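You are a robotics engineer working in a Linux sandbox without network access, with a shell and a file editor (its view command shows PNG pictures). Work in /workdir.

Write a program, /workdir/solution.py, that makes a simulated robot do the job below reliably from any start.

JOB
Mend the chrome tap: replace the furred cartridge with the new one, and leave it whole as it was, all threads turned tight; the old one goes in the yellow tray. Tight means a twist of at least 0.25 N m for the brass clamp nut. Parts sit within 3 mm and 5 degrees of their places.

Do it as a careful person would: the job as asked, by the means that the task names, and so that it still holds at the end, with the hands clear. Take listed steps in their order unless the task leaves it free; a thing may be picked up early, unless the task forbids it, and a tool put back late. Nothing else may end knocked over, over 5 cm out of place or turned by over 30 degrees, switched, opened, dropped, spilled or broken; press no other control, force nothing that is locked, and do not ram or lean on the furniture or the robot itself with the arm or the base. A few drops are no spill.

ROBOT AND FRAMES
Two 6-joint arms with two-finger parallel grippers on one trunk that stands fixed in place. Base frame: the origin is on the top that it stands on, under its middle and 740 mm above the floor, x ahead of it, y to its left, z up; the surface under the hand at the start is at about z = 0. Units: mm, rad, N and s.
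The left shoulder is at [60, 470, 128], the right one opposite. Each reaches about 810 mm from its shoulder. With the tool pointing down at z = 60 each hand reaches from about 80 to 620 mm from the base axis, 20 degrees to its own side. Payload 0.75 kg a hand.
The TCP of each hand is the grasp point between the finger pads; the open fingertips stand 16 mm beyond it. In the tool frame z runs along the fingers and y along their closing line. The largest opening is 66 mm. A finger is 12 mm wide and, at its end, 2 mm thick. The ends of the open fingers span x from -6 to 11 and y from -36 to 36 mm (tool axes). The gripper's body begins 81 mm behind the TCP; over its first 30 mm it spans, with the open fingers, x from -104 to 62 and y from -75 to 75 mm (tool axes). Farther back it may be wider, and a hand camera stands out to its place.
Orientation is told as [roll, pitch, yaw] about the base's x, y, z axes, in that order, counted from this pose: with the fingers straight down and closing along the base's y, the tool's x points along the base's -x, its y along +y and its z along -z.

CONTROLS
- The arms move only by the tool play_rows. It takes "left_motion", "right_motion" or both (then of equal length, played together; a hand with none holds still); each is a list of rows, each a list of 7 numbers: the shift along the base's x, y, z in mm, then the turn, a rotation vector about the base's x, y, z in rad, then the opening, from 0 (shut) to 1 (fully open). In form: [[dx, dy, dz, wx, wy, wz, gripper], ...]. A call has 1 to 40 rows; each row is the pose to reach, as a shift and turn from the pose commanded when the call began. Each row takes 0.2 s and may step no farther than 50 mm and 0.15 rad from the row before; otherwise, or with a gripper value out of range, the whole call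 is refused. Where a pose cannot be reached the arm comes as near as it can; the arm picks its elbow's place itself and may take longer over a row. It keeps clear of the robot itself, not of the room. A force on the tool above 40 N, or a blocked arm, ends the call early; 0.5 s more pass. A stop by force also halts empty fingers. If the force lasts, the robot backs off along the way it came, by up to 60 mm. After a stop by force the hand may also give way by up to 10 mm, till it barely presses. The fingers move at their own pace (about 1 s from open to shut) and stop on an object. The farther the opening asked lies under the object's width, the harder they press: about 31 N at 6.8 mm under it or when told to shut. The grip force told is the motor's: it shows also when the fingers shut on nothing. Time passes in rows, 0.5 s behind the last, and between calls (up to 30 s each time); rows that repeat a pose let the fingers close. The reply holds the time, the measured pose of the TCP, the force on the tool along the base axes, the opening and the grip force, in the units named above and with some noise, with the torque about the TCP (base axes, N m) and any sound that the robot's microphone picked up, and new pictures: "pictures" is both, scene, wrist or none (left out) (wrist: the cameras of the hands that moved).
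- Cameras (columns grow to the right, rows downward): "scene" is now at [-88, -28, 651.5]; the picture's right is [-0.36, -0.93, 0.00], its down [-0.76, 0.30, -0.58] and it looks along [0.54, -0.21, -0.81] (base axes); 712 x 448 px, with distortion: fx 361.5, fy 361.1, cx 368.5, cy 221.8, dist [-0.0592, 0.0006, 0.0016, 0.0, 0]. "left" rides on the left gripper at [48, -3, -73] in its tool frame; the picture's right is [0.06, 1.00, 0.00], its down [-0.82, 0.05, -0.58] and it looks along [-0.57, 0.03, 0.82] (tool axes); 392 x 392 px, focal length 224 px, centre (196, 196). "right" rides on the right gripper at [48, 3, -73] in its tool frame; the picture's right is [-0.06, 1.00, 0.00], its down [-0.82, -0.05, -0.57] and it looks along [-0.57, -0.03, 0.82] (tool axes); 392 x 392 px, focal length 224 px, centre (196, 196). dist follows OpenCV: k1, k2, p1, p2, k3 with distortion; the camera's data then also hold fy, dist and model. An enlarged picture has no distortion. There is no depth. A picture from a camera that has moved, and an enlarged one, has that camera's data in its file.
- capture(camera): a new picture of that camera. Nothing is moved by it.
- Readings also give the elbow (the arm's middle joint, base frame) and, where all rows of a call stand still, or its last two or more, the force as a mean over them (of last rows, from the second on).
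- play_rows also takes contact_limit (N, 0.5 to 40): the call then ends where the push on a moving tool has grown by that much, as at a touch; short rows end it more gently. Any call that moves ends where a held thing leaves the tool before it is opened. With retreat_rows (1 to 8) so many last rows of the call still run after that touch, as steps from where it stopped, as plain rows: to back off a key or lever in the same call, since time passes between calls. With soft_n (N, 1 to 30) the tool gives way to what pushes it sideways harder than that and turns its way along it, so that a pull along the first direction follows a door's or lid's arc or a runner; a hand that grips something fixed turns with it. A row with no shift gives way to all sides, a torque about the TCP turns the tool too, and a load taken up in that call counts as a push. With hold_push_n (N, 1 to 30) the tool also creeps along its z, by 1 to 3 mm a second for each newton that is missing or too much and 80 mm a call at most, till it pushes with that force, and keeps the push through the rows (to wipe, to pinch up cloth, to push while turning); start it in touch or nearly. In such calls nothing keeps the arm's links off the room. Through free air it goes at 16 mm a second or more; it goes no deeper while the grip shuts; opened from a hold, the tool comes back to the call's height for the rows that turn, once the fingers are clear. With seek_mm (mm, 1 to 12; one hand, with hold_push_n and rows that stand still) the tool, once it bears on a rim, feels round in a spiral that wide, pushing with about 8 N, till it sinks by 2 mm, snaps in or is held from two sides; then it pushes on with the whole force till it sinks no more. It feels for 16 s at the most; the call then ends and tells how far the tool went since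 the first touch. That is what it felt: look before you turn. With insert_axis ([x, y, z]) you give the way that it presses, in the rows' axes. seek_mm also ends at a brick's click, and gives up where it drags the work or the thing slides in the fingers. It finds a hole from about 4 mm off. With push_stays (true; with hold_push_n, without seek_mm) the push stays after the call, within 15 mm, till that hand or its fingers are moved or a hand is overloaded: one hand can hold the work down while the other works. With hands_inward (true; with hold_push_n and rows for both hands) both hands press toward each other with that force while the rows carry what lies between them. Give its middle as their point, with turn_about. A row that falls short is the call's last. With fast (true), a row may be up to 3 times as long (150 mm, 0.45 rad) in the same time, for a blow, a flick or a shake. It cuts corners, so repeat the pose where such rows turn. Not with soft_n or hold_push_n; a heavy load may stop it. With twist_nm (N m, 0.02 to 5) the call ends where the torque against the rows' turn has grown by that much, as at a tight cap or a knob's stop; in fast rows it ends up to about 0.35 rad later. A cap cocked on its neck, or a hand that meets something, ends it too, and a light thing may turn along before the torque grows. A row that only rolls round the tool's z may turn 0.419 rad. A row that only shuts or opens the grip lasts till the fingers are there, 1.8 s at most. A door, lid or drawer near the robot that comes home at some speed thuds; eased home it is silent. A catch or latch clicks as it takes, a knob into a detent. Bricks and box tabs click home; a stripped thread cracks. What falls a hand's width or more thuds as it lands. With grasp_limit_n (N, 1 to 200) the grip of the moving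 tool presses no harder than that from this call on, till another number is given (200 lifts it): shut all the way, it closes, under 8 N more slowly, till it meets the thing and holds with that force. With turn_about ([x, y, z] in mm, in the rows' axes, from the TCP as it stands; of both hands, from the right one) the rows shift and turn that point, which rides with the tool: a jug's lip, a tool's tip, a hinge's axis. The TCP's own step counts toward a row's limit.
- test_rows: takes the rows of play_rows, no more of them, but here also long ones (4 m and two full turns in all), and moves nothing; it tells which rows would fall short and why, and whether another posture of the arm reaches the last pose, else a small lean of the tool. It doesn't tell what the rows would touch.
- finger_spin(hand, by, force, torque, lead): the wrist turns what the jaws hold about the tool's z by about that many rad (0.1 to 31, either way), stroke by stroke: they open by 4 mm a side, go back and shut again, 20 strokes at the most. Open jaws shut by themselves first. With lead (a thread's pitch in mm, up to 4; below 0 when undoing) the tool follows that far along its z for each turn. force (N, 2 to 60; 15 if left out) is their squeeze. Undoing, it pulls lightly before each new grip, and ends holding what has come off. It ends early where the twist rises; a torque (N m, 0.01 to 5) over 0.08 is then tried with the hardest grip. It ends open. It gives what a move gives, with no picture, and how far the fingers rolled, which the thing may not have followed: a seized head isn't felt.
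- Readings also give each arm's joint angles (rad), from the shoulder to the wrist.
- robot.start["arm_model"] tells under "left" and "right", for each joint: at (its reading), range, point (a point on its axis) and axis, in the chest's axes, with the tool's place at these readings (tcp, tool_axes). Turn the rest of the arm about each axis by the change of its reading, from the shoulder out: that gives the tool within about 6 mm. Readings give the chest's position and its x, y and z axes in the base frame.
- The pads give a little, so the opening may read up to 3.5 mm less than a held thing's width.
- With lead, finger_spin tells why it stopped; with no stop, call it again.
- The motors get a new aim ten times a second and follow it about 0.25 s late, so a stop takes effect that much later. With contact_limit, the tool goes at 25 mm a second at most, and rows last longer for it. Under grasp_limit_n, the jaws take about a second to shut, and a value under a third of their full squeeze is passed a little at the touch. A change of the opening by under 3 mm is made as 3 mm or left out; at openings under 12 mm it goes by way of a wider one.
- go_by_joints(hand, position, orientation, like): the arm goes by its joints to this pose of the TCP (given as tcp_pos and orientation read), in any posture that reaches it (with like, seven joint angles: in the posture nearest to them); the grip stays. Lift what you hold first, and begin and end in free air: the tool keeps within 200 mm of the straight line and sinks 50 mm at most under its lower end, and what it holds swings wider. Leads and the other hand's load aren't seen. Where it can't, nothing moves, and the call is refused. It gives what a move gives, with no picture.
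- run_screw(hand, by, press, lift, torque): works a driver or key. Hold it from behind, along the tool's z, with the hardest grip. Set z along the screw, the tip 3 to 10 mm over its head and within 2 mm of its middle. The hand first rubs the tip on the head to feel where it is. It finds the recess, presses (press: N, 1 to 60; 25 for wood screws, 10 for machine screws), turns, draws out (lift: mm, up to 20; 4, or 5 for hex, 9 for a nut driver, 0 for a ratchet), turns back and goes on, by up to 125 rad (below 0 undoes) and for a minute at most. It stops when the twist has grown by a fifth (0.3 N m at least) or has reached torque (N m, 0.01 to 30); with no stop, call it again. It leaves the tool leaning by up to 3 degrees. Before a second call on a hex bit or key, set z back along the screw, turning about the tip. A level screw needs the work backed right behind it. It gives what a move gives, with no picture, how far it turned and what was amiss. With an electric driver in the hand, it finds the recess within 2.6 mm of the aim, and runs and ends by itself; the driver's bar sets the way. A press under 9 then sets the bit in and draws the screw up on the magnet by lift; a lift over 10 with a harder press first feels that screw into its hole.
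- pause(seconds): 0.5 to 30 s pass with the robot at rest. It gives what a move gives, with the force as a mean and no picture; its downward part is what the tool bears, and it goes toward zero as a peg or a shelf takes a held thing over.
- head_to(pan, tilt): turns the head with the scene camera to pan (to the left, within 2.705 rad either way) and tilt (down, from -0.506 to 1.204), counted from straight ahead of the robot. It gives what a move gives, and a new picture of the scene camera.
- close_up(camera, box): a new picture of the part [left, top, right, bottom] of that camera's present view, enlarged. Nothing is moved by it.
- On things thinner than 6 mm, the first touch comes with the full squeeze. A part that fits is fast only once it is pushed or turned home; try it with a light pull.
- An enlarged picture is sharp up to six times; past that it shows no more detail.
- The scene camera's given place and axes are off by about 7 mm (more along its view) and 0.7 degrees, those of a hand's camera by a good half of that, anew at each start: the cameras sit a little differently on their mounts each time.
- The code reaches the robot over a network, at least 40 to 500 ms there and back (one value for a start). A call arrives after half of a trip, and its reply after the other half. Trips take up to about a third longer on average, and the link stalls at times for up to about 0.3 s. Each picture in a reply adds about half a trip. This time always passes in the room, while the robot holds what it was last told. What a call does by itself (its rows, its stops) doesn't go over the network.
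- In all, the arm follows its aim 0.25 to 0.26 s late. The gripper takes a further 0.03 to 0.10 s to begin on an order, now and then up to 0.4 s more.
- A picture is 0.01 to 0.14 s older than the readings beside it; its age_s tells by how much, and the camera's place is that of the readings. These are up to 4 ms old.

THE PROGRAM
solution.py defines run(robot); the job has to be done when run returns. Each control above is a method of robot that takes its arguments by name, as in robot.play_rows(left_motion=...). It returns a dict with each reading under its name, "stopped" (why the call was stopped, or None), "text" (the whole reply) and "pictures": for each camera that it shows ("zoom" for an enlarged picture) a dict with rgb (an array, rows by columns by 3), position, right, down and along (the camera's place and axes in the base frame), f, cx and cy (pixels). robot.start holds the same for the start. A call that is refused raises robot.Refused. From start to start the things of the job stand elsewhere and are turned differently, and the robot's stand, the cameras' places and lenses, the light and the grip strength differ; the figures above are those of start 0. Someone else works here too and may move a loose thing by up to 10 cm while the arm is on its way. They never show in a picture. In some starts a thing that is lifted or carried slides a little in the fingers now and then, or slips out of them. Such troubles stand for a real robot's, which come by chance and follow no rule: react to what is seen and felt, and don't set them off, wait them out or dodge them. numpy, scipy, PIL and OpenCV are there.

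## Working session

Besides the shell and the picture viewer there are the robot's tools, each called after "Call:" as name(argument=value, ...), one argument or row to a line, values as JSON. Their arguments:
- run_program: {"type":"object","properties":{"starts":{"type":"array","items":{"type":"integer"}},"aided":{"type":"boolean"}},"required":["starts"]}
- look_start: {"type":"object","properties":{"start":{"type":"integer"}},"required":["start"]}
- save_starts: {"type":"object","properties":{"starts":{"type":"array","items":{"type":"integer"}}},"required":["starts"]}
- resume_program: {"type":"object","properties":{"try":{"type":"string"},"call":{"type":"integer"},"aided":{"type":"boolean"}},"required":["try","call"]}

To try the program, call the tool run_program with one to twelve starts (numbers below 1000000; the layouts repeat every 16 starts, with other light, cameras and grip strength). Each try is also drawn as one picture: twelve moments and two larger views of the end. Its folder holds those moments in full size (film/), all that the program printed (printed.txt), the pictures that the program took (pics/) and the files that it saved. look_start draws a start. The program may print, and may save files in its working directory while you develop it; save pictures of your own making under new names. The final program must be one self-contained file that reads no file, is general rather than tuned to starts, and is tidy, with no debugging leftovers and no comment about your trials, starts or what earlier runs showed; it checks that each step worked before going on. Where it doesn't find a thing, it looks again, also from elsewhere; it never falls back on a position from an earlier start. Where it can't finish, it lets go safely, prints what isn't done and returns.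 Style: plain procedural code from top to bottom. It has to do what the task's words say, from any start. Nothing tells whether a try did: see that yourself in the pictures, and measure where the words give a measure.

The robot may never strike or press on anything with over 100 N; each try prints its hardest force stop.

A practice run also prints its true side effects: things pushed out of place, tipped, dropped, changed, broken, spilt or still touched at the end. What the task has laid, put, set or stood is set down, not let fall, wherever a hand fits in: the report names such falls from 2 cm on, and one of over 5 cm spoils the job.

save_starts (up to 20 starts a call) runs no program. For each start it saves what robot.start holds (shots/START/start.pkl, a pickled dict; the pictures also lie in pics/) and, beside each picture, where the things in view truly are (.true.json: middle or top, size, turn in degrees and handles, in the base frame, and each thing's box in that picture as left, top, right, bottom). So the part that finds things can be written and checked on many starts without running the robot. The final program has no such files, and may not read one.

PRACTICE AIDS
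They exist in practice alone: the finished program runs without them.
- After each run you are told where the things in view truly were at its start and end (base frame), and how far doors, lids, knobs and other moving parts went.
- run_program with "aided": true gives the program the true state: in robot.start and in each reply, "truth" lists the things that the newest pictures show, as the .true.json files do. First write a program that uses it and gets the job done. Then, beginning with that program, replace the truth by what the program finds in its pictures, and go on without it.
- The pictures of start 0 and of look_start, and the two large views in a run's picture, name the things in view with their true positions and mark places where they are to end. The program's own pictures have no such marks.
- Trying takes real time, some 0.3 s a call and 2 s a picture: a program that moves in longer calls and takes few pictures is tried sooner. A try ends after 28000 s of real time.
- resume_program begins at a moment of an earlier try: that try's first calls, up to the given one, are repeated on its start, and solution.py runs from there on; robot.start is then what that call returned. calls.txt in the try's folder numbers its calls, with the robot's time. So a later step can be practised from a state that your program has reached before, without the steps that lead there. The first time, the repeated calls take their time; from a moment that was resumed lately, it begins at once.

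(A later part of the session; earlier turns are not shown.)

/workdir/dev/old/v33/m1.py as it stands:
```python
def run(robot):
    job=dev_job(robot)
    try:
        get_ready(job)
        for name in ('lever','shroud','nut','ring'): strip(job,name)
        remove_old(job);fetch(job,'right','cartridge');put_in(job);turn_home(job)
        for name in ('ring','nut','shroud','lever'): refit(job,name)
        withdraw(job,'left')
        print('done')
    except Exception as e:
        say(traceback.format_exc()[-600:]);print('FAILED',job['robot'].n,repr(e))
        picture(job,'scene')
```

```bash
        before = read_pose(job, 'left')[:3, 2]
        roll(job, whole / legs)
        wobble = read_pose(job, 'left')[:3, 2] - before
        if np.linalg.norm(wobble) > .025 and abs(whole) > 1.5:
            R = rotation(-arm['axis'] * whole / legs)
            axis = arm['axis'] + R @ np.linalg.pinv(R - np.eye(3), 1e-3) @ wobble
            arm['axis'] = axis / np.linalg.norm(axis)


def let_go(job, hand):
    """Open the hand and raise it; fingers that are shut on nothing rise first."""
    if opening(job, hand) > 5:
        grip(job, hand, 1)
    approach(job, hand, at_height(tool(job, hand), max(190, tool(job, hand)[2, 3])), 25)
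    if job[hand]['grip'] < 1:
        grip(job, hand, 1)
    if hand == 'left' and abs(joints(job, hand)[5] - .4) > 1.5:
        wind_to(job, .4)


def come_near_tap(job):
    go(job, 'left', moved(over(job['axis'], 190, YAW), AWAY['left']), 30, 1.)


def leave_tap(job, hand):
    go(job, hand, moved(tool(job, hand), AWAY[hand]), 12)


def withdraw(job, hand):
    """Take the hand up and away to its place of rest."""
    here = tool(job, hand)
    if np.linalg.norm(gap(rest_pose(hand), here)[:3]) < 30:
        return
    if here[2, 3] < 185:
        approach(job, hand, at_height(here, 190), 25 if np.hypot(*here[:2, 3]) < 90 else 200)
    if np.hypot(*here[:2, 3]) < 40:
        leave_tap(job, hand)
    go(job, hand, rest_pose(hand), 30)


# ---------------------------------------------------------------- getting ready

def map_slab(job):
    """Find the tap with the scene camera, set the tap's frame by it, and make a map of its slab."""
    for pan, tilt in ((0, .95), (0, .8), (.3, .95), (-.3, .95)):
        job['overview'] = act(job, 'head_to', pan=pan, tilt=tilt)['pictures']['scene']
        found = find_slab(job['overview'])
        if found is None:
            continue
        job['base'] = inv(upright(found[0], 0, np.degrees(found[1])))
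        near = picture(job, 'scene', box_round(job, [(x, y, SLAB_Z) for x in (-88, 88) for y in (-113, 113)]))
        H, misfit = square_up(near['rgb'], plane_to_pixels(lens(near), job['base'] @ told_pose(near), SLAB_Z))
        if np.abs(misfit).max() < 2:
            job['slab'] = make_map(near['rgb'], H)
            return
    raise Trouble('the tap was not found')


def find_fingers(job, hand):
    """Learn where the hand's camera sits from the fingertips in its pictures."""
    arm, side = job[hand], 1 if hand == 'left' else -1
    tries = [(x, y, z, 0, 0, 0) for x in np.arange(-12, 12.1, .75) for y in np.arange(-12, 12.1, .75) for z in range(-12, 13, 3)]
    for x, yaw in ((-100, -60), (-150, -10), (-60, -90)):
        go(job, hand, aimed([x, 200 * side, 200], yaw * side), 40)
        views = []
        for fingers in (.35, 1.):
            play(job, hand, [np.zeros(6)] * 2, fingers)
            pic = picture(job, hand, [88, 68, 304, 284])
            outline = finger_outline(opening(job, hand))
            views.append((pic, lambda v, K=lens(pic), outline=outline: drawn(K, arm['mount'] @ small(v), outline)))
        v, seen = fit_outline(views, [5, 5, 5, .004, .004, .007], tries)
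        if seen > .7:
            arm['finger_mount'] = arm['mount'] = arm['mount'] @ small(v)
            return
    raise Trouble('the %s camera does not make out its fingers' % hand)


def survey(job, hand):
    """Take pictures of the slab from several sides, and note the camera's true pose and the joint angles for each."""
    arm = job[hand]
    for station in STATIONS[hand]:
        if joints_for(job, hand, aimed(*station))[1] > 1:
            continue
        go(job, hand, aimed(*station), 35)
        act(job, 'pause', seconds=.5)
        pic, q = picture(job, hand, VIEW), joints(job, hand)
        view = locate(job['slab'], pic, tool_at(job, hand, q) @ arm['mount'])
        if view is not None:
            arm['views'].append(dict(view, q=q, pic=pic))
            if len(arm['views']) < 3:
                calibrate(job, hand)
    if len(arm['views']) < 4:
        raise Trouble('the %s camera does not make out the slab' % hand)


def refine_map(job, hand):
    """Take the scene camera's errors out of the map, by the hand camera's views of the slab."""
    views = job[hand]['views']
    for _ in range(2):
        rgb, H = job['slab']['rgb'], job['slab']['H']
        job['slab'] = make_map(rgb, square_up(rgb, H @ np.linalg.inv(true_shape(views)))[0])
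        for view in views:
            view.update(locate(job['slab'], view['pic'], view['T'], False) or {})


def get_ready(job):
    """Find the tap and calibrate both arms."""
    for hand in ('left', 'right'):
        job[hand] = new_arm(job, hand)
    for hand, side in (('left', 1), ('right', -1)):
        go(job, hand, aimed([210, 320 * side, 280], -45 * side), 30)
    map_slab(job)
    for hand in ('left', 'right'):
        find_fingers(job, hand)
        survey(job, hand)
        if hand == 'left':
            refine_map(job, hand)
        calibrate(job, hand)
        go(job, hand, rest_pose(hand), 30)


# ---------------------------------------------------------------- looking for parts

def look(job, hand, box=VIEW):
    """A picture of the hand's camera with its true pose T, which is checked against the slab where that shows."""
    act(job, 'pause', seconds=.5)
    arm, pic = job[hand], picture(job, hand, box)
    reckoned = bent_tool(job, arm, joints(job, hand), arm['errors'])
    view = locate(job['slab'], pic, tool(job, hand) @ arm['mount'], False) if box is VIEW else None
    if view is not None and view['sigma'] < (.7 if np.hypot(*reckoned[:2, 3]) < 40 else .3):
        arm['trim'] = small(gap(view['T'] @ inv(reckoned @ arm['mount']), np.eye(4)))
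    pic['T'] = tool(job, hand) @ arm['mount']
    return pic


def look_round(job, hand, lookout):
    """A wide picture of the mat: the hand camera's from over the lookout, or the scene camera's if there is none."""
    withdraw(job, hand)
    if lookout is not None:
        side = 1 if hand == 'left' else -1
        go(job, hand, over((lookout[0], lookout[1] * side), 215, -45 * side), 30)
        return look(job, hand, None)
    withdraw(job, 'right' if hand == 'left' else 'left')
    pic = picture(job, 'scene', box_round(job, [(x, y, z) for x in (-240, 140) for y in (-340, 340) for z in (0, 60)]))
    pic['T'] = job['base'] @ told_pose(pic)
    return pic


def see_on_tap(job, name, rise, most=np.inf):
    """The pose of a part on the tap, sought up to rise above its seat; None if none of three sides shows it under most."""
    seat = PARTS[name]['seat']
    guess, reach = upright(job['axis'], seat + .4 * rise), (.7, .7, .6 * rise) if rise else (3, 3, 0)
    for yaw in (YAW, YAW - 25, YAW + 25):
        go(job, 'left', over(job['axis'], 190, yaw), 20, 1.)
        P, seen = fit_part(look(job, 'left'), PARTS[name], guess, reach, (0, 0, .1 * (name == 'lever')))
        if seen > .6 and P[2, 3] < seat + most:
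            return P
    return None


def see_stem(job):
    """The pose of the cartridge in the tap, its y axis along the dark bar on its neck; None if it is not made out."""
    wide, guess = look(job, 'left'), upright(job['axis'], 146)
    middle = project(lens(wide), wide['T'], guess[:3, 3]) * (VIEW[2] - VIEW[0]) / len(wide['rgb']) + VIEW[:2]
    pic = look(job, 'left', np.r_[middle - 65, middle + 65])
    P, seen = fit_part(pic, PARTS['stem'], guess, (4, 4, 3), (.01, .01, .05), range(0, 90, 6))
    eye = apply(inv(P), pic['T'][:3, 3])
    along_y, along_x = colours_at(pic, P, [(0, 6.3 * np.sign(eye[1]), 0), (6.3 * np.sign(eye[0]), 0, 0)]).sum(1)
    return turned(P, 90 * (along_x < along_y)) if seen > .65 else None


def see_on_mat(job, hand, name, xy, reach):
    """The pose of a part that stands on the mat within reach of xy; None if outline and colour do not show it."""
    pic, part = look(job, hand), PARTS[name]
    P, seen = fit_part(pic, part, upright(xy, MAT_Z + part['height']), (reach, reach, 0))
    if name == 'lever':
        P, seen = fit_part(pic, part, P, (2, 2, 0), (0, 0, .1), range(0, 180, 10))
        red = colours_at(pic, P, [(0, y, 0) for y in part['dots']])[:, 0]
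        P = turned(P, 180 * (red[0] > red[1]))
    places, score = colour_match(pic, name)
    tinted = score[np.linalg.norm(places - P[:2, 3], axis=2) < 20].max(initial=0) > .1
    expected = np.linalg.norm(P[:2, 3] - xy) < 2
    return P if seen > (.9 if not tinted else .45 if expected else .65) else None


def inspect(job, hand, name, xy):
    """Look at a place on the mat from above; the part's pose if it is there."""
    above = holding(name, upright(xy, MAT_Z + PARTS[name]['height']), YAW if hand == 'left' else bearing(job, hand, xy))
    if joints_for(job, hand, at_height(above, 130))[1] > 5:
        return None
    here = tool(job, hand)
    if here[2, 3] < 110:
        go(job, hand, at_height(here, 130), 25)
    if here[2, 3] > 150 or abs(xy[1]) < 100:
        go(job, hand, at_height(above, 170 if abs(xy[1]) > 100 else 200), 30, 1.)
    go(job, hand, at_height(above, 125 if abs(xy[1]) > 70 else 190), 25, 1.)
    return see_on_mat(job, hand, name, xy, 30)


def find(job, hand, name):
    """The pose of a loose part: where it last was, or else where a wide picture shows its colour."""
    P = inspect(job, hand, name, job['places'][name][:2, 3]) if name in job['places'] else None
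    others = [Q[:2, 3] for other, Q in job['places'].items() if other != name]
    for lookout in LOOKOUTS:
        if P is not None:
            break
        for xy in colour_spots(look_round(job, hand, lookout), name):
            if P is None and all(np.linalg.norm(xy - other) > 25 for other in others):
                P = inspect(job, hand, name, xy)
    if P is None:
        raise Trouble('the %s was not found' % name)
    job['places'][name] = P
    return P


def find_tray(job):
    """The pose of the yellow tray's rim, and the picture that shows it."""
    for lookout in LOOKOUTS:
        pic = look_round(job, 'right', lookout)
        fits = [fit_part(pic, PARTS['tray'], upright(xy, TRAY_Z), (35, 35, 0), (0, 0, .05), range(-90, 90, 6))
                for xy in colour_spots(pic, 'tray')[:2]]
        P, seen = max(fits, key=lambda fit: fit[1], default=(None, 0))
        if seen > .5:
            return P, pic
    raise Trouble('the yellow tray was not found')


E
cat > f3.py <<'E'
# ---------------------------------------------------------------- holding parts

def obstacles(job, name):
    """Points on the tops of the tap, its slab, the leaflet behind the mat, and the other parts that lie about."""
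    edges = [circle(25, 165), line((0, 10, 106), (-170, 10, 106)), line((0, -10, 106), (-170, -10, 106))]
    edges += [line((-75, y, 33), (75, y, 33), 20) for y in (-98, 98)]
    edges += [line((134 + .7 * z, -200, z), (134 + .7 * z, 200, z), 30) for z in (20, 70, 120)]
    points = [edge[:, :3] for edge in edges]
    for other, P in job['places'].items():
        if other != name:
            points.append(apply(P, circle(PARTS[other]['radius'], 0)[:, :3]))
        if other == 'lever':
            points += [apply(P, line((-28, y, 0), (-95, y, 0))[:, :3]) for y in (-7, 7)]
    return np.vstack(points)


def clear_yaw(job, hand, name, P):
    """A yaw, as near the usual one as may be, at which the open hand gets down round the part at P."""
    usual = bearing(job, hand, P[:2, 3]) if hand == 'right' else YAW + heading(P) * (name == 'lever')
    points, levels, half = obstacles(job, name), [-81, -60, 15], min(33, PARTS[name]['width'] / 2 + 10)

    def merit(change):
        goal = holding(name, P, usual + change)
        x, y, z = apply(inv(goal), points).T
        room = np.max([z - 15, np.abs(y) - np.interp(z, levels, [75, half + 41, half + 2]),
                       x - np.interp(z, levels, [62, 40, 9]), np.interp(z, levels, [-104, -30, -1]) - x], 0)
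        return min(room.min(), 7) - abs(change) / 100 - joints_for(job, hand, goal)[1]
    return usual + max((0, -15, 15, 55, 70, 85) if name == 'lever' else range(-90, 91, 15), key=merit)


def take_hold(job, hand, name, P):
    """Shut the fingers on the part that stands at P, and note its pose in them (held); true if they have it."""
    arm, width = job[hand], grip(job, hand, 0)
    T = tool(job, hand)
    arm['load'], arm['held'] = name, inv(T) @ upright(P[:2, 3], P[2, 3], heading(P if name == 'lever' else T))
    arm['held'][1, 3] = 0
    job['places'].pop(name, None)
    return abs(width - PARTS[name]['width']) < 3


def part_at(job, hand):
    return tool(job, hand) @ job[hand]['held']


def carrying(job, hand, P):
    """The tool pose that has the held part at P."""
    return P @ inv(job[hand]['held'])


def check_hold(job, hand):
    name = job[hand]['load']
    if 'left the tool' in job['now']['text'] or opening(job, hand) < PARTS[name]['width'] - 6:
        job['places'][name] = part_at(job, hand)
        raise Slipped('the %s slipped out of the fingers' % name)


def see_held(job, hand):
    """Measure how the part lies in the fingers."""
    check_hold(job, hand)
    arm = job[hand]
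    pic, part = look(job, hand), PARTS[arm['load']]
    turn = np.degrees(np.arctan2(*arm['held'][1, :2]))
    guess, freedom = turned(part_at(job, hand), -turn), (.02, .1, .1 * ('dots' in part))
    fits = [fit_part(pic, part, guess, (10, 2, 10), freedom, [turn])]
    if fits[0][1] < .7:
        for lean in (-.15, .15, -.3, .3):
            fits.append(fit_part(pic, part, guess @ small([0, 0, 0, 0, lean, 0]), (12, 2, 14), freedom, [turn]))
    P, seen = max(fits, key=lambda fit: fit[1])
    if seen > .55:
        arm['held'] = inv(tool(job, hand)) @ P


def carry(job, hand, P, pace=25.):
    go(job, hand, carrying(job, hand, P), pace)
    check_hold(job, hand)


def fetch(job, hand, name):
    """Find a loose part, look at it once more from close by, and lift it."""
    width = PARTS[name]['width']
    for _ in range(5):
        P = find(job, hand, name)
        yaw = clear_yaw(job, hand, name, P)
        if abs(yaw - heading(tool(job, hand))) > 20:
            go(job, hand, at_height(holding(name, P, yaw), tool(job, hand)[2, 3]))
        go(job, hand, moved(holding(name, P, yaw), [0, 0, 40]), 15, 1.)
        P = see_on_mat(job, hand, name, P[:2, 3], 10)
        if P is None:
            continue
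        if name in ('ring', 'nut'):
            grip(job, hand, (width + 20) / 66)
        approach(job, hand, holding(name, P, yaw))
        settle(job, hand, holding(name, P, yaw), 1.3)
        if take_hold(job, hand, name, P):
            go(job, hand, moved(tool(job, hand), [0, 0, 50]), 12)
            see_held(job, hand)
            return
        job['places'][name] = P
        grip(job, hand, (width + 18) / 67)
    raise Trouble('the fingers do not get hold of the ' + name)


def lift_clear(job, hand):
    """Lift the held part straight up till it is clear of the tap."""
    name, start = job[hand]['load'], tool(job, hand)
    part = PARTS[name]
    clear = part['meets'] + 15 if name == 'cartridge' else STEM_TOP + part['height'] + 12
    for _ in range(3):
        offset = tool(job, hand)[2, 3] - part_at(job, hand)[2, 3]
        if part_at(job, hand)[2, 3] < part['meets'] - 3:
            creep(job, hand, at_height(start, part['meets'] + offset), 5)
        if part_at(job, hand)[2, 3] < clear:
            approach(job, hand, at_height(start, clear + offset))
        see_held(job, hand)
        if part_at(job, hand)[2, 3] > clear - 6:
            return
    raise Slipped('the %s does not lift off' % name)


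def push_home(job, hand, turn):
    """Lower the held part over the tap's axis till it is on its seat, or nearly; false if it will not go."""
    part, tilt = PARTS[job[hand]['load']], job[hand]['held'][0, 2]
    for attempt, offset in enumerate([(0, 0), (-.7, -.6), (.6, -.7), (-.6, .7), (.7, .6), (0, 0)]):
        xy = job['axis'] + offset
        carry(job, hand, upright(xy, part['meets'] + 16, turn), 7)
        see_held(job, hand)
        if creep(job, hand, carrying(job, hand, upright(xy, part['guided'], turn))):
            push_down(job, hand, 8)
        elif attempt % 2 == 0:
            push_down(job, hand, 8, 3, seek_mm=3)
        see_held(job, hand)
        if part['seat'] + part['slack'] < part_at(job, hand)[2, 3] < part['guided'] - 3:
            creep(job, hand, carrying(job, hand, upright(job['axis'], part['seat'] + part['slack'] - 3, turn)))
            see_held(job, hand)
        P = part_at(job, hand)
        if P[2, 3] < part['seat'] + part['slack'] and P[2, 2] > .99:
            return True
        approach(job, hand, moved(tool(job, hand), [0, 0, part['meets'] + 14 - P[2, 3]]))
        if abs(job[hand]['held'][0, 2] - tilt) > .14:
            break
    return False


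def set_down(job, name):
    """Take the part in the left hand from over the tap to a free place on the mat."""
    part, taken = PARTS[name], obstacles(job, name)[:, :2]
    turn = 0 if name == 'lever' else YAW
    leave_tap(job, 'left')
    if abs(joints(job, 'left')[5] - .4) > 1.5:
        roll(job, .4 - joints(job, 'left')[5])
    carry(job, 'left', upright(BESIDE, 165 + part['height'], turn), 30)
    for place in PLACES:
        if np.linalg.norm(taken - place, axis=1).min() < part['radius'] + 20:
            continue
        P = upright(place, MAT_Z + part['height'], turn)
        carry(job, 'left', moved(P, [0, 0, 70]), 30)
        carry(job, 'left', moved(P, [0, 0, 22]), 15)
        see_held(job, 'left')
        if creep(job, 'left', carrying(job, 'left', moved(P, [0, 0, 2])), 5) or part_at(job, 'left')[2, 3] < P[2, 3] + 8:
            job['places'][name] = at_height(part_at(job, 'left'), P[2, 3])
            grip(job, 'left', min(1, (part['width'] + 16) / 66))
            go(job, 'left', moved(tool(job, 'left'), [0, 0, 80]), 20)
            go(job, 'left', over(BESIDE, 200, YAW), 30, 1.)
            return
        carry(job, 'left', moved(P, [0, 0, 70]), 15)
    raise Trouble('there is no free place on the mat for the ' + name)


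# ---------------------------------------------------------------- stripping the tap

def regrip_nut(job, top, angle):
    """Open, wind the last joint to angle, and take the nut, whose top is at this height."""
    P = upright(job['axis'], top)
    for _ in range(3):
        if opening(job, 'left') < 30:
            let_go(job, 'left')
            go(job, 'left', over(job['axis'], 190, YAW), 15)
            approach(job, 'left', holding('nut', P, YAW, 0))
        grip(job, 'left', 1)
        settle(job, 'left', moved(holding('nut', P, heading(tool(job, 'left')), 0), [0, 0, 5]), 3)
        wind_to(job, angle)
        settle(job, 'left', holding('nut', P, heading(tool(job, 'left')), 0))
        if take_hold(job, 'left', 'nut', P):
            return
    raise Slipped('the fingers do not get hold of the nut')


def nut_lifts(job):
    if not creep(job, 'left', moved(tool(job, 'left'), [0, 0, 12])):
        return False
    see_held(job, 'left')
    return part_at(job, 'left')[2, 3] > THREAD_START + 5


def unscrew(job, top):
    """Turn the nut up its thread and lift it off; one that only rests on the thread's start lifts, but does not turn."""
    raised = top > PARTS['nut']['seat'] + 1
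    for stroke in range(9):
        regrip_nut(job, top, -2.6)
        if (raised or stroke > 3) and nut_lifts(job):
            return
        if not roll(job, 5.2, PITCH):
            top = min(top + 1.25, THREAD_START)
            if top > THREAD_START - .5 and nut_lifts(job):
                return
    raise Trouble('the nut does not come off its thread')


def pull_lever(job, attempt):
    """Pull the lever off briskly: under a slow pull the fingers creep off it and the tap lifts along."""
    if tool(job, 'left')[2, 3] < PARTS['shroud']['seat'] + 19.5:
        raise Slipped('the fingers reach past the lever to the shroud')
    play(job, 'left', [np.array([0, 0, 45 + 10 * attempt, 0, 0, 0])], fast=attempt > 0)
    see_held(job, 'left')
    if part_at(job, 'left')[2, 3] < PARTS['lever']['seat'] + 10:
        raise Slipped('the lever stayed on its stem')


def take_off(job, name, P, attempt):
    """Grip the part that sits on the tap at P, free it and lift it clear."""
    goal = holding(name, P, YAW, dict(lever=20, nut=0).get(name))
    if name == 'lever' or abs(heading(tool(job, 'left')) - YAW) > 10:
        go(job, 'left', at_height(goal, 190), 15)
    approach(job, 'left', goal)
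    if name == 'nut':
        unscrew(job, P[2, 3])
    else:
        settle(job, 'left', goal, 1.2)
        if not take_hold(job, 'left', name, P):
            raise Slipped('the fingers missed the ' + name)
    if name == 'lever':
        pull_lever(job, attempt)
    lift_clear(job, 'left')


def strip(job, name, disturbed=False):
    """Take a part off the tap and stand it on the mat; if it slips out on the way, see where it has got to."""
    for attempt in range(6):
        fell = job['places'].get(name)
        P = None
        if fell is None or np.hypot(*fell[:2, 3]) < 40:
            come_near_tap(job)
            P = see_on_tap(job, name, 14 if attempt or disturbed else 0)
        if P is None and fell is None:
            raise Trouble('the %s is not to be seen on the tap' % name)
        if P is None:
            find(job, 'left', name)
            return
        if name in ('shroud', 'nut') and not (attempt or disturbed):
            job['axis'] = P[:2, 3]
        try:
            take_off(job, name, P, attempt)
            set_down(job, name)
            return
        except Slipped:
            let_go(job, 'left')
    raise Trouble('the %s does not come off' % name)


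# ---------------------------------------------------------------- exchanging the cartridge

def take_old(job):
    """Lift the old cartridge out of the tap by its neck."""
    P = upright(job['axis'], PARTS['cartridge']['seat'])
    usual = bearing(job, 'right', job['axis'])
    go(job, 'right', moved(over(job['axis'], 190, usual, 35), 2 * AWAY['right']), 30, 1.)
    for yaw in (usual, usual - 10, usual + 10):
        go(job, 'right', over(job['axis'], 190, yaw, 35), 20)
        if fit_part(look(job, 'right'), PARTS['stem'], P, (4, 4, 4), (0, 0, .03))[1] > .55:
            break
    else:
        raise Trouble('the old cartridge is not to be seen in the tap')
    approach(job, 'right', holding('cartridge', P, yaw, 35))
    settle(job, 'right', holding('cartridge', P, yaw, 35))
    if not take_hold(job, 'right', 'cartridge', P):
        raise Slipped('the fingers missed the old cartridge')
    lift_clear(job, 'right')
    leave_tap(job, 'right')


def lying_at(spot):
    """The pose of a cartridge, its foot just touching down, that is being laid on its side at a spot."""
    return upright(spot[:2, 3], 50.5, 110 + heading(spot)) @ small([16, 0, 0, 0, np.radians(65), 0])


def lay_down(job, spot):
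    carry(job, 'right', moved(lying_at(spot), [0, 0, 25]), 12)
    carry(job, 'right', moved(lying_at(spot), [0, 0, 10]), 8)
    push_down(job, 'right', 4, 8)
    grip(job, 'right', .55)
    go(job, 'right', moved(tool(job, 'right'), [0, 0, 90]), 15)


def lay_in_tray(job, tray):
    """Take the held cartridge over the tray, see that this is still there, and lay the cartridge in it."""
    for _ in range(3):
        carry(job, 'right', upright([-100, -150], 190, 70), 30)
        carry(job, 'right', moved(lying_at(tray), [0, 0, 75]), 30)
        see_held(job, 'right')
        tray, seen = fit_part(look(job, 'right', None), PARTS['tray'], tray, (20, 20, 0), (0, 0, .05))
        if seen > .33:
            lay_down(job, tray)
            return
        tray = find_tray(job)[0]
    raise Trouble('the yellow tray is not where it seemed to be')


def tray_filled(job):
    """Whether something that is not yellow, and about as large as a cartridge, lies in the tray."""
    tray, pic = find_tray(job)
    colours = colours_at(pic, tray, grid((40, 50, 0), 2))
    blue = np.log((colours[:, 2] + 8) / (colours[:, 1] + 8))
    return np.mean(blue > np.median(blue) + .55) > .12


def remove_old(job):
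    """Lift the old cartridge out of the tap and lay it in the tray."""
    for _ in range(4):
        tray = find_tray(job)[0]
        try:
            take_old(job)
            lay_in_tray(job, tray)
        except Slipped:
            let_go(job, 'right')
        if tray_filled(job):
            job['places'].pop('cartridge', None)
            return
    raise Trouble('the old cartridge does not get into the tray')


def put_in(job):
    """Stand the cartridge that the right hand holds in the tap's bore."""
    yaw = bearing(job, 'right', job['axis'])
    clear = upright(job['axis'], PARTS['cartridge']['meets'] + 18, yaw)
    carry(job, 'right', moved(clear, 2 * AWAY['right']), 30)
    carry(job, 'right', clear, 15)
    see_held(job, 'right')
    if not (push_home(job, 'right', yaw) or push_home(job, 'right', yaw - 10)):
        raise Trouble('the new cartridge does not go into the tap')
    let_go(job, 'right')


def turn_home(job):
    """Turn the new cartridge till the tongue under it drops into its slot."""
    come_near_tap(job)
    yaw, pushes = YAW, 0
    for attempt in range(8):
        go(job, 'left', over(job['axis'], 188, yaw), 15)
        P = see_stem(job)
        if P is None:
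            yaw = YAW + 15 * (-1) ** attempt
            continue
        off = (heading(P) + 90) % 180 - 90
        if pushes and P[2, 3] < 145 + 1.5 * pushes and abs(off) < 2.5 + pushes / 2:
            leave_tap(job, 'left')
            return
        goal = over(job['axis'], 144, yaw)
        approach(job, 'left', goal)
        settle(job, 'left', goal, 1.2)
        grip(job, 'left', 0)
        roll(job, np.radians(-off), pace=.2)
        push_down(job, 'left', 5, 6)
        pushes += 1
        let_go(job, 'left')
    raise Trouble('the new cartridge does not drop into its slot')


def fit_new(job):
    """Stand the new cartridge in the tap and turn it into its slot."""
    for _ in range(4):
        try:
            fetch(job, 'right', 'cartridge')
            put_in(job)
        except Slipped:
            let_go(job, 'right')
            if np.hypot(*job['places']['cartridge'][:2, 3]) > 10:
                continue
            del job['places']['cartridge']
        withdraw(job, 'right')
        turn_home(job)
        return
    raise Trouble('the new cartridge does not stay in the fingers')


# ---------------------------------------------------------------- building the tap up again

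def put_on(job, name):
    """Take the part in the left hand from the mat down on to the tap; false if it had to go back to the mat."""
    part = PARTS[name]
    turn = 0 if name == 'lever' else YAW
    clear = upright(job['axis'], STEM_TOP + part['height'] + 13, turn)
    carry(job, 'left', upright(BESIDE, 165 + part['height'], turn), 30)
    carry(job, 'left', moved(clear, AWAY['left']), 30)
    see_held(job, 'left')
    carry(job, 'left', clear, 12)
    if push_home(job, 'left', turn):
        return True
    lift_clear(job, 'left')
    set_down(job, name)
    return False


def tighten(job):
    """Run the nut down its thread, then turn it on slowly till it resists with well over the twist asked for."""
    rolled = 0.
    for stroke in range(10):
        regrip_nut(job, max(PARTS['nut']['seat'], THREAD_START - rolled * PITCH / (2 * np.pi)), 2.6)
        if not stroke:
            push_down(job, 'left', 4, 3)
        start, fast = joints(job, 'left')[5], rolled < 11
        stop = roll(job, -5.2 if fast else -3.9, PITCH, .4 if fast else .1, twist_nm=.25)
        rolled += start - joints(job, 'left')[5]
        if 'torque' in stop and rolled > 11:
            break
    else:
        raise Slipped('the nut does not run down its thread')
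    for attempt in range(6):
        regrip_nut(job, PARTS['nut']['seat'], .5 + .13 * attempt)
        if 'torque' in roll(job, -.5, pace=.025, twist_nm=TIGHT):
            return
    raise Slipped('the nut does not come tight')


def press_home(job, name):
    """Press the shroud or the lever down with the fingertips till it snaps in."""
    above = over(job['axis'], PARTS[name]['seat'] + 28, YAW, PARTS[name]['slant'])
    for attempt in range(4):
        if 'snap' in job['heard']:
            return
        approach(job, 'left', above)
        settle(job, 'left', above, 2)
        if grip(job, 'left', .45) > 36:
            grip(job, 'left', 1)
        else:
            push_down(job, 'left', 30 if attempt else 24, 12)
            if attempt > 1 and 'snap' not in job['heard']:
                play(job, 'left', ramp(np.array([0, 0, -24., 0, 0, 0]), 3))
        approach(job, 'left', at_height(above, 195), 25)
    if 'snap' not in job['heard']:
        raise Slipped('the %s does not snap in' % name)


def check_seat(job, name, slack):
    P = see_on_tap(job, name, slack + 2, slack)
    if P is None or abs(heading(P)) > 5:
        raise Slipped('the %s does not sit on the tap as it should' % name)


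def refit(job, name):
    """Put a part back on the tap and make it fast; if that goes wrong, take it off and begin anew."""
    for _ in range(5):
        try:
            fetch(job, 'left', name)
            job['heard'] = ''
            if not put_on(job, name):
                continue
            if name == 'nut':
                tighten(job)
            let_go(job, 'left')
            if name in ('shroud', 'lever'):
                check_seat(job, name, PARTS[name]['slack'] + 2)
                press_home(job, name)
            check_seat(job, name, 3)
            leave_tap(job, 'left')
            return
        except Slipped:
            let_go(job, 'left')
            strip(job, name, True)
    raise Trouble('the %s does not go back on to the tap' % name)


# ---------------------------------------------------------------- the job

def clear_hands(job):
    """Set down whatever is still held, let go, and take both hands away."""
    for hand in ('left', 'right'):
        name = job[hand]['load']
        if name and opening(job, hand) > 5:
            x, y, z = part_at(job, hand)[:3, 3]
            if np.hypot(x, y) > 10 or z > PARTS[name]['meets']:
                if hand == 'left':
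                    set_down(job, name)
                else:
                    carry(job, hand, upright([-100, -150], 190, 70), 30)
                    lay_down(job, upright([-150, -100], MAT_Z))
        let_go(job, hand)
        withdraw(job, hand)


def run(robot):
    job = dict(robot=robot, now=robot.start, heard='', base=np.eye(4), axis=np.zeros(2), places={})
    stack = ['lever', 'shroud', 'nut', 'ring']
    steps = [('find the tap', get_ready, ())]
    steps += [('take the %s off' % name, strip, (name,)) for name in stack]
    steps += [('lay the old cartridge in the tray', remove_old, ()), ('put the new cartridge in', fit_new, ())]
    steps += [('put the %s back' % name, refit, (name,)) for name in reversed(stack)]
    mishaps = (Trouble, robot.Refused, ValueError, cv2.error)
    try:
        while steps:
            _, step, arguments = steps[0]
            step(job, *arguments)
            steps.pop(0)
        print('The tap has its new cartridge and is whole again; the old one is in the tray.')
    except mishaps as mishap:
        print('Stopped: %s. Not done: %s.' % (mishap, '; '.join(words for words, _, _ in steps)))
    try:
        if 'slab' in job:
            clear_hands(job)
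    except mishaps as mishap:
        print('The hands are not clear: %s.' % mishap)
E
cat f1.py f2.py f3.py > final.py; rm f1.py f2.py f3.py; mkdir -p old/split; mv head.py vis.py edge.py core.py shapes.py parts.py steps.py main.py old/split/
cat > build.sh <<'E'
#!/bin/bash
# build.sh main.py [state.pkl]   (final build: cp dev/final.py solution.py)
cd /workdir/dev
( cat final.py; echo; echo "Rot=Rotation"; cat devlog.py; echo
python3 -c "
import sys,zlib,base64
print('STATE=',repr(base64.b64encode(zlib.compress(open('/workdir/'+sys.argv[1],'rb').read())).decode()) if len(sys.argv)>1 else None)" $2
cat $1 ) > ../solution.py
python3 -m py_compile ../solution.py
E
python3 - <<'E'
s=open('/workdir/dev/devlog.py').read()
s=s.replace("hook('calibrate',after=lambda r,job,h:len(job[h]['views'])>3 and say('calibration',h,round(r,2),len(job[h]['views'])))\n","")
open('/workdir/dev/devlog.py','w').write(s)
E
cat > lint.py <<'E'
import ast,builtins,sys
src=open('/workdir/dev/final.py').read();t=ast.parse(src)
top={}
for n in t.body:
    if isinstance(n,(ast.FunctionDef,ast.ClassDef)): top[n.name]=n
    elif isinstance(n,ast.Assign):
        for x in ast.walk(n.targets[0]):
            if isinstance(x,ast.Name): top[x.id]=n
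    elif isinstance(n,(ast.Import,ast.ImportFrom)):
        for a in n.names: top[a.asname or a.name]=n
used={x.id for x in ast.walk(t) if isinstance(x,ast.Name) and isinstance(x.ctx,ast.Load)}
print('unused',[k for k in top if k not in used and k!='run'])
for f in t.body:
    if isinstance(f,ast.FunctionDef):
        st={x.id for x in ast.walk(f) if isinstance(x,ast.Name) and isinstance(x.ctx,ast.Store)}|{a.arg for x in ast.walk(f) if isinstance(x,ast.arguments) for a in x.args+([x.kwarg] if x.kwarg else [])}|{x.name for x in ast.walk(f) if isinstance(x,(ast.FunctionDef,ast.ExceptHandler)) and x is not f and x.name}
        ld={x.id for x in ast.walk(f) if isinstance(x,ast.Name) and isinstance(x.ctx,ast.Load)}
        u=[k for k in ld if k not in st and k not in top and not hasattr(builtins,k)];w=[k for k in st if k not in ld and k!='_'];sh=[k for k in st if k in top]
        late=[k for k in ld if k in top and k not in st and top[k].lineno>f.lineno]
        if u or w or sh or late: print(f.name,'undefined',u,'unused',w,'shadows',sh,'later',late)
L=src.split('\n');print(len(L),'lines, longest',sorted((len(l),i+1) for i,l in enumerate(L))[-6:])
E
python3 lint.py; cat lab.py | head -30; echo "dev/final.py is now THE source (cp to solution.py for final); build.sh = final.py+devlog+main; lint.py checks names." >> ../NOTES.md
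```

```text
unused []
1454 lines, longest [(125, 447), (125, 609), (127, 566), (128, 464), (129, 624), (129, 778)]
from an import *
import pickle,glob,os
for f in ('head','vis','edge','core','shapes','parts','steps'):
    if os.path.exists('/workdir/dev/%s.py'%f): exec(open('/workdir/dev/%s.py'%f).read())
def state(run):
    return pickle.load(open(sorted(glob.glob('/workdir/runs/%s/state_*.pkl'%run))[0],'rb'))
def shot(L,n,slab=None,hand='left'):
    d=[d for d in L if d['n']==n][0];p=rgb(list(d['r']['pics'].values())[0])
    p['tool']=np.array(d['x'][hand]);p['mount']=np.array(d['x'][hand+'_mount']);p['T']=p['tool']@p['mount'];p['width']=d['r'].get(hand+'_gripper_width')
    if slab:
        v=locate(slab,p,p['T'],False)
        if v and v['sigma']<.4: p['T']=v['T'];p['tool']=v['T']@inv(p['mount']);p['sigma']=v['sigma']
    return p
def overlay(p,pts,scale=2,col=(0,255,0),img=None):
    im=cv2.resize(p['rgb'][:,:,::-1],None,fx=scale,fy=scale,interpolation=cv2.INTER_CUBIC) if img is None else img
    for q in pts:
        if np.all(np.abs(q)<5000): cv2.circle(im,tuple(np.round(((q+.5)*scale-.5)*16).astype(int).tolist()),16,col,-1,cv2.LINE_AA,4)
    return im
def sheet(ims,cols,w=None,out='/workdir/pics/a.png'):
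    if w: ims=[cv2.resize(i,(w,int(i.shape[0]*w/i.shape[1])),interpolation=cv2.INTER_AREA) for i in ims]
    H=max(i.shape[0] for i in ims);W=max(i.shape[1] for i in ims);M=np.zeros((H*((len(ims)+cols-1)//cols),W*cols,3),np.uint8)
    for k,i in enumerate(ims): M[k//cols*H:k//cols*H+i.shape[0],k%cols*W:k%cols*W+i.shape[1]]=i
    cv2.imwrite(out,M)
```

```bash
cd /workdir; ls dev; cat dev/build.sh; cat dev/m1.py; cat dev/sum.sh; wc -l dev/final.py
```

```text
an.py
build.sh
devlog.py
e11.py
e12.py
e13.py
e14.py
e15.py
e16.py
e17.py
e18.py
e19.py
e20.py
final.py
lab.py
lg.py
lib0.py
lint.py
m1.py
old
plot.py
sum.sh
t30.py
t31.py
t32.py
t33.py
t34.py
t35.py
t36.py
t37.py
t38.py
t39.py
t40.py
t41.py
t42.py
t43.py
t44.py
t45.py
t46.py
t47.py
tr.py
#!/bin/bash
# build.sh main.py [state.pkl]   (final build: cp dev/final.py solution.py)
cd /workdir/dev
( cat final.py; echo; echo "Rot=Rotation"; cat devlog.py; echo
python3 -c "
import sys,zlib,base64
print('STATE=',repr(base64.b64encode(zlib.compress(open('/workdir/'+sys.argv[1],'rb').read())).decode()) if len(sys.argv)>1 else None)" $2
cat $1 ) > ../solution.py
python3 -m py_compile ../solution.py
_run=run
def run(robot):
    L=Logger(robot);JOB['robot']=L
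    hook('get_ready',before=lambda job:setattr(L,'job',job))
    try: _run(L)
    except Exception as e:
        say(traceback.format_exc()[-600:]);print('CRASHED',L.n,repr(e))
#!/bin/bash
# sum.sh RUN : unusual events per start
for d in /workdir/runs/$1_start*; do o=$(grep -E "SLIPPED|TROUBLE|left hand|right hand|creep False|thud|crack|Error" $d/dev.txt | grep -vE "torque grew|it sank and|out of reach|creep False [0-9] calls, miss \[.* 3[0-9]\.[0-9 ]\]" | cut -c1-110); [ -n "$o" ] && echo "-- ${d##*start}" && echo "$o"; done; true
1453 dev/final.py
```

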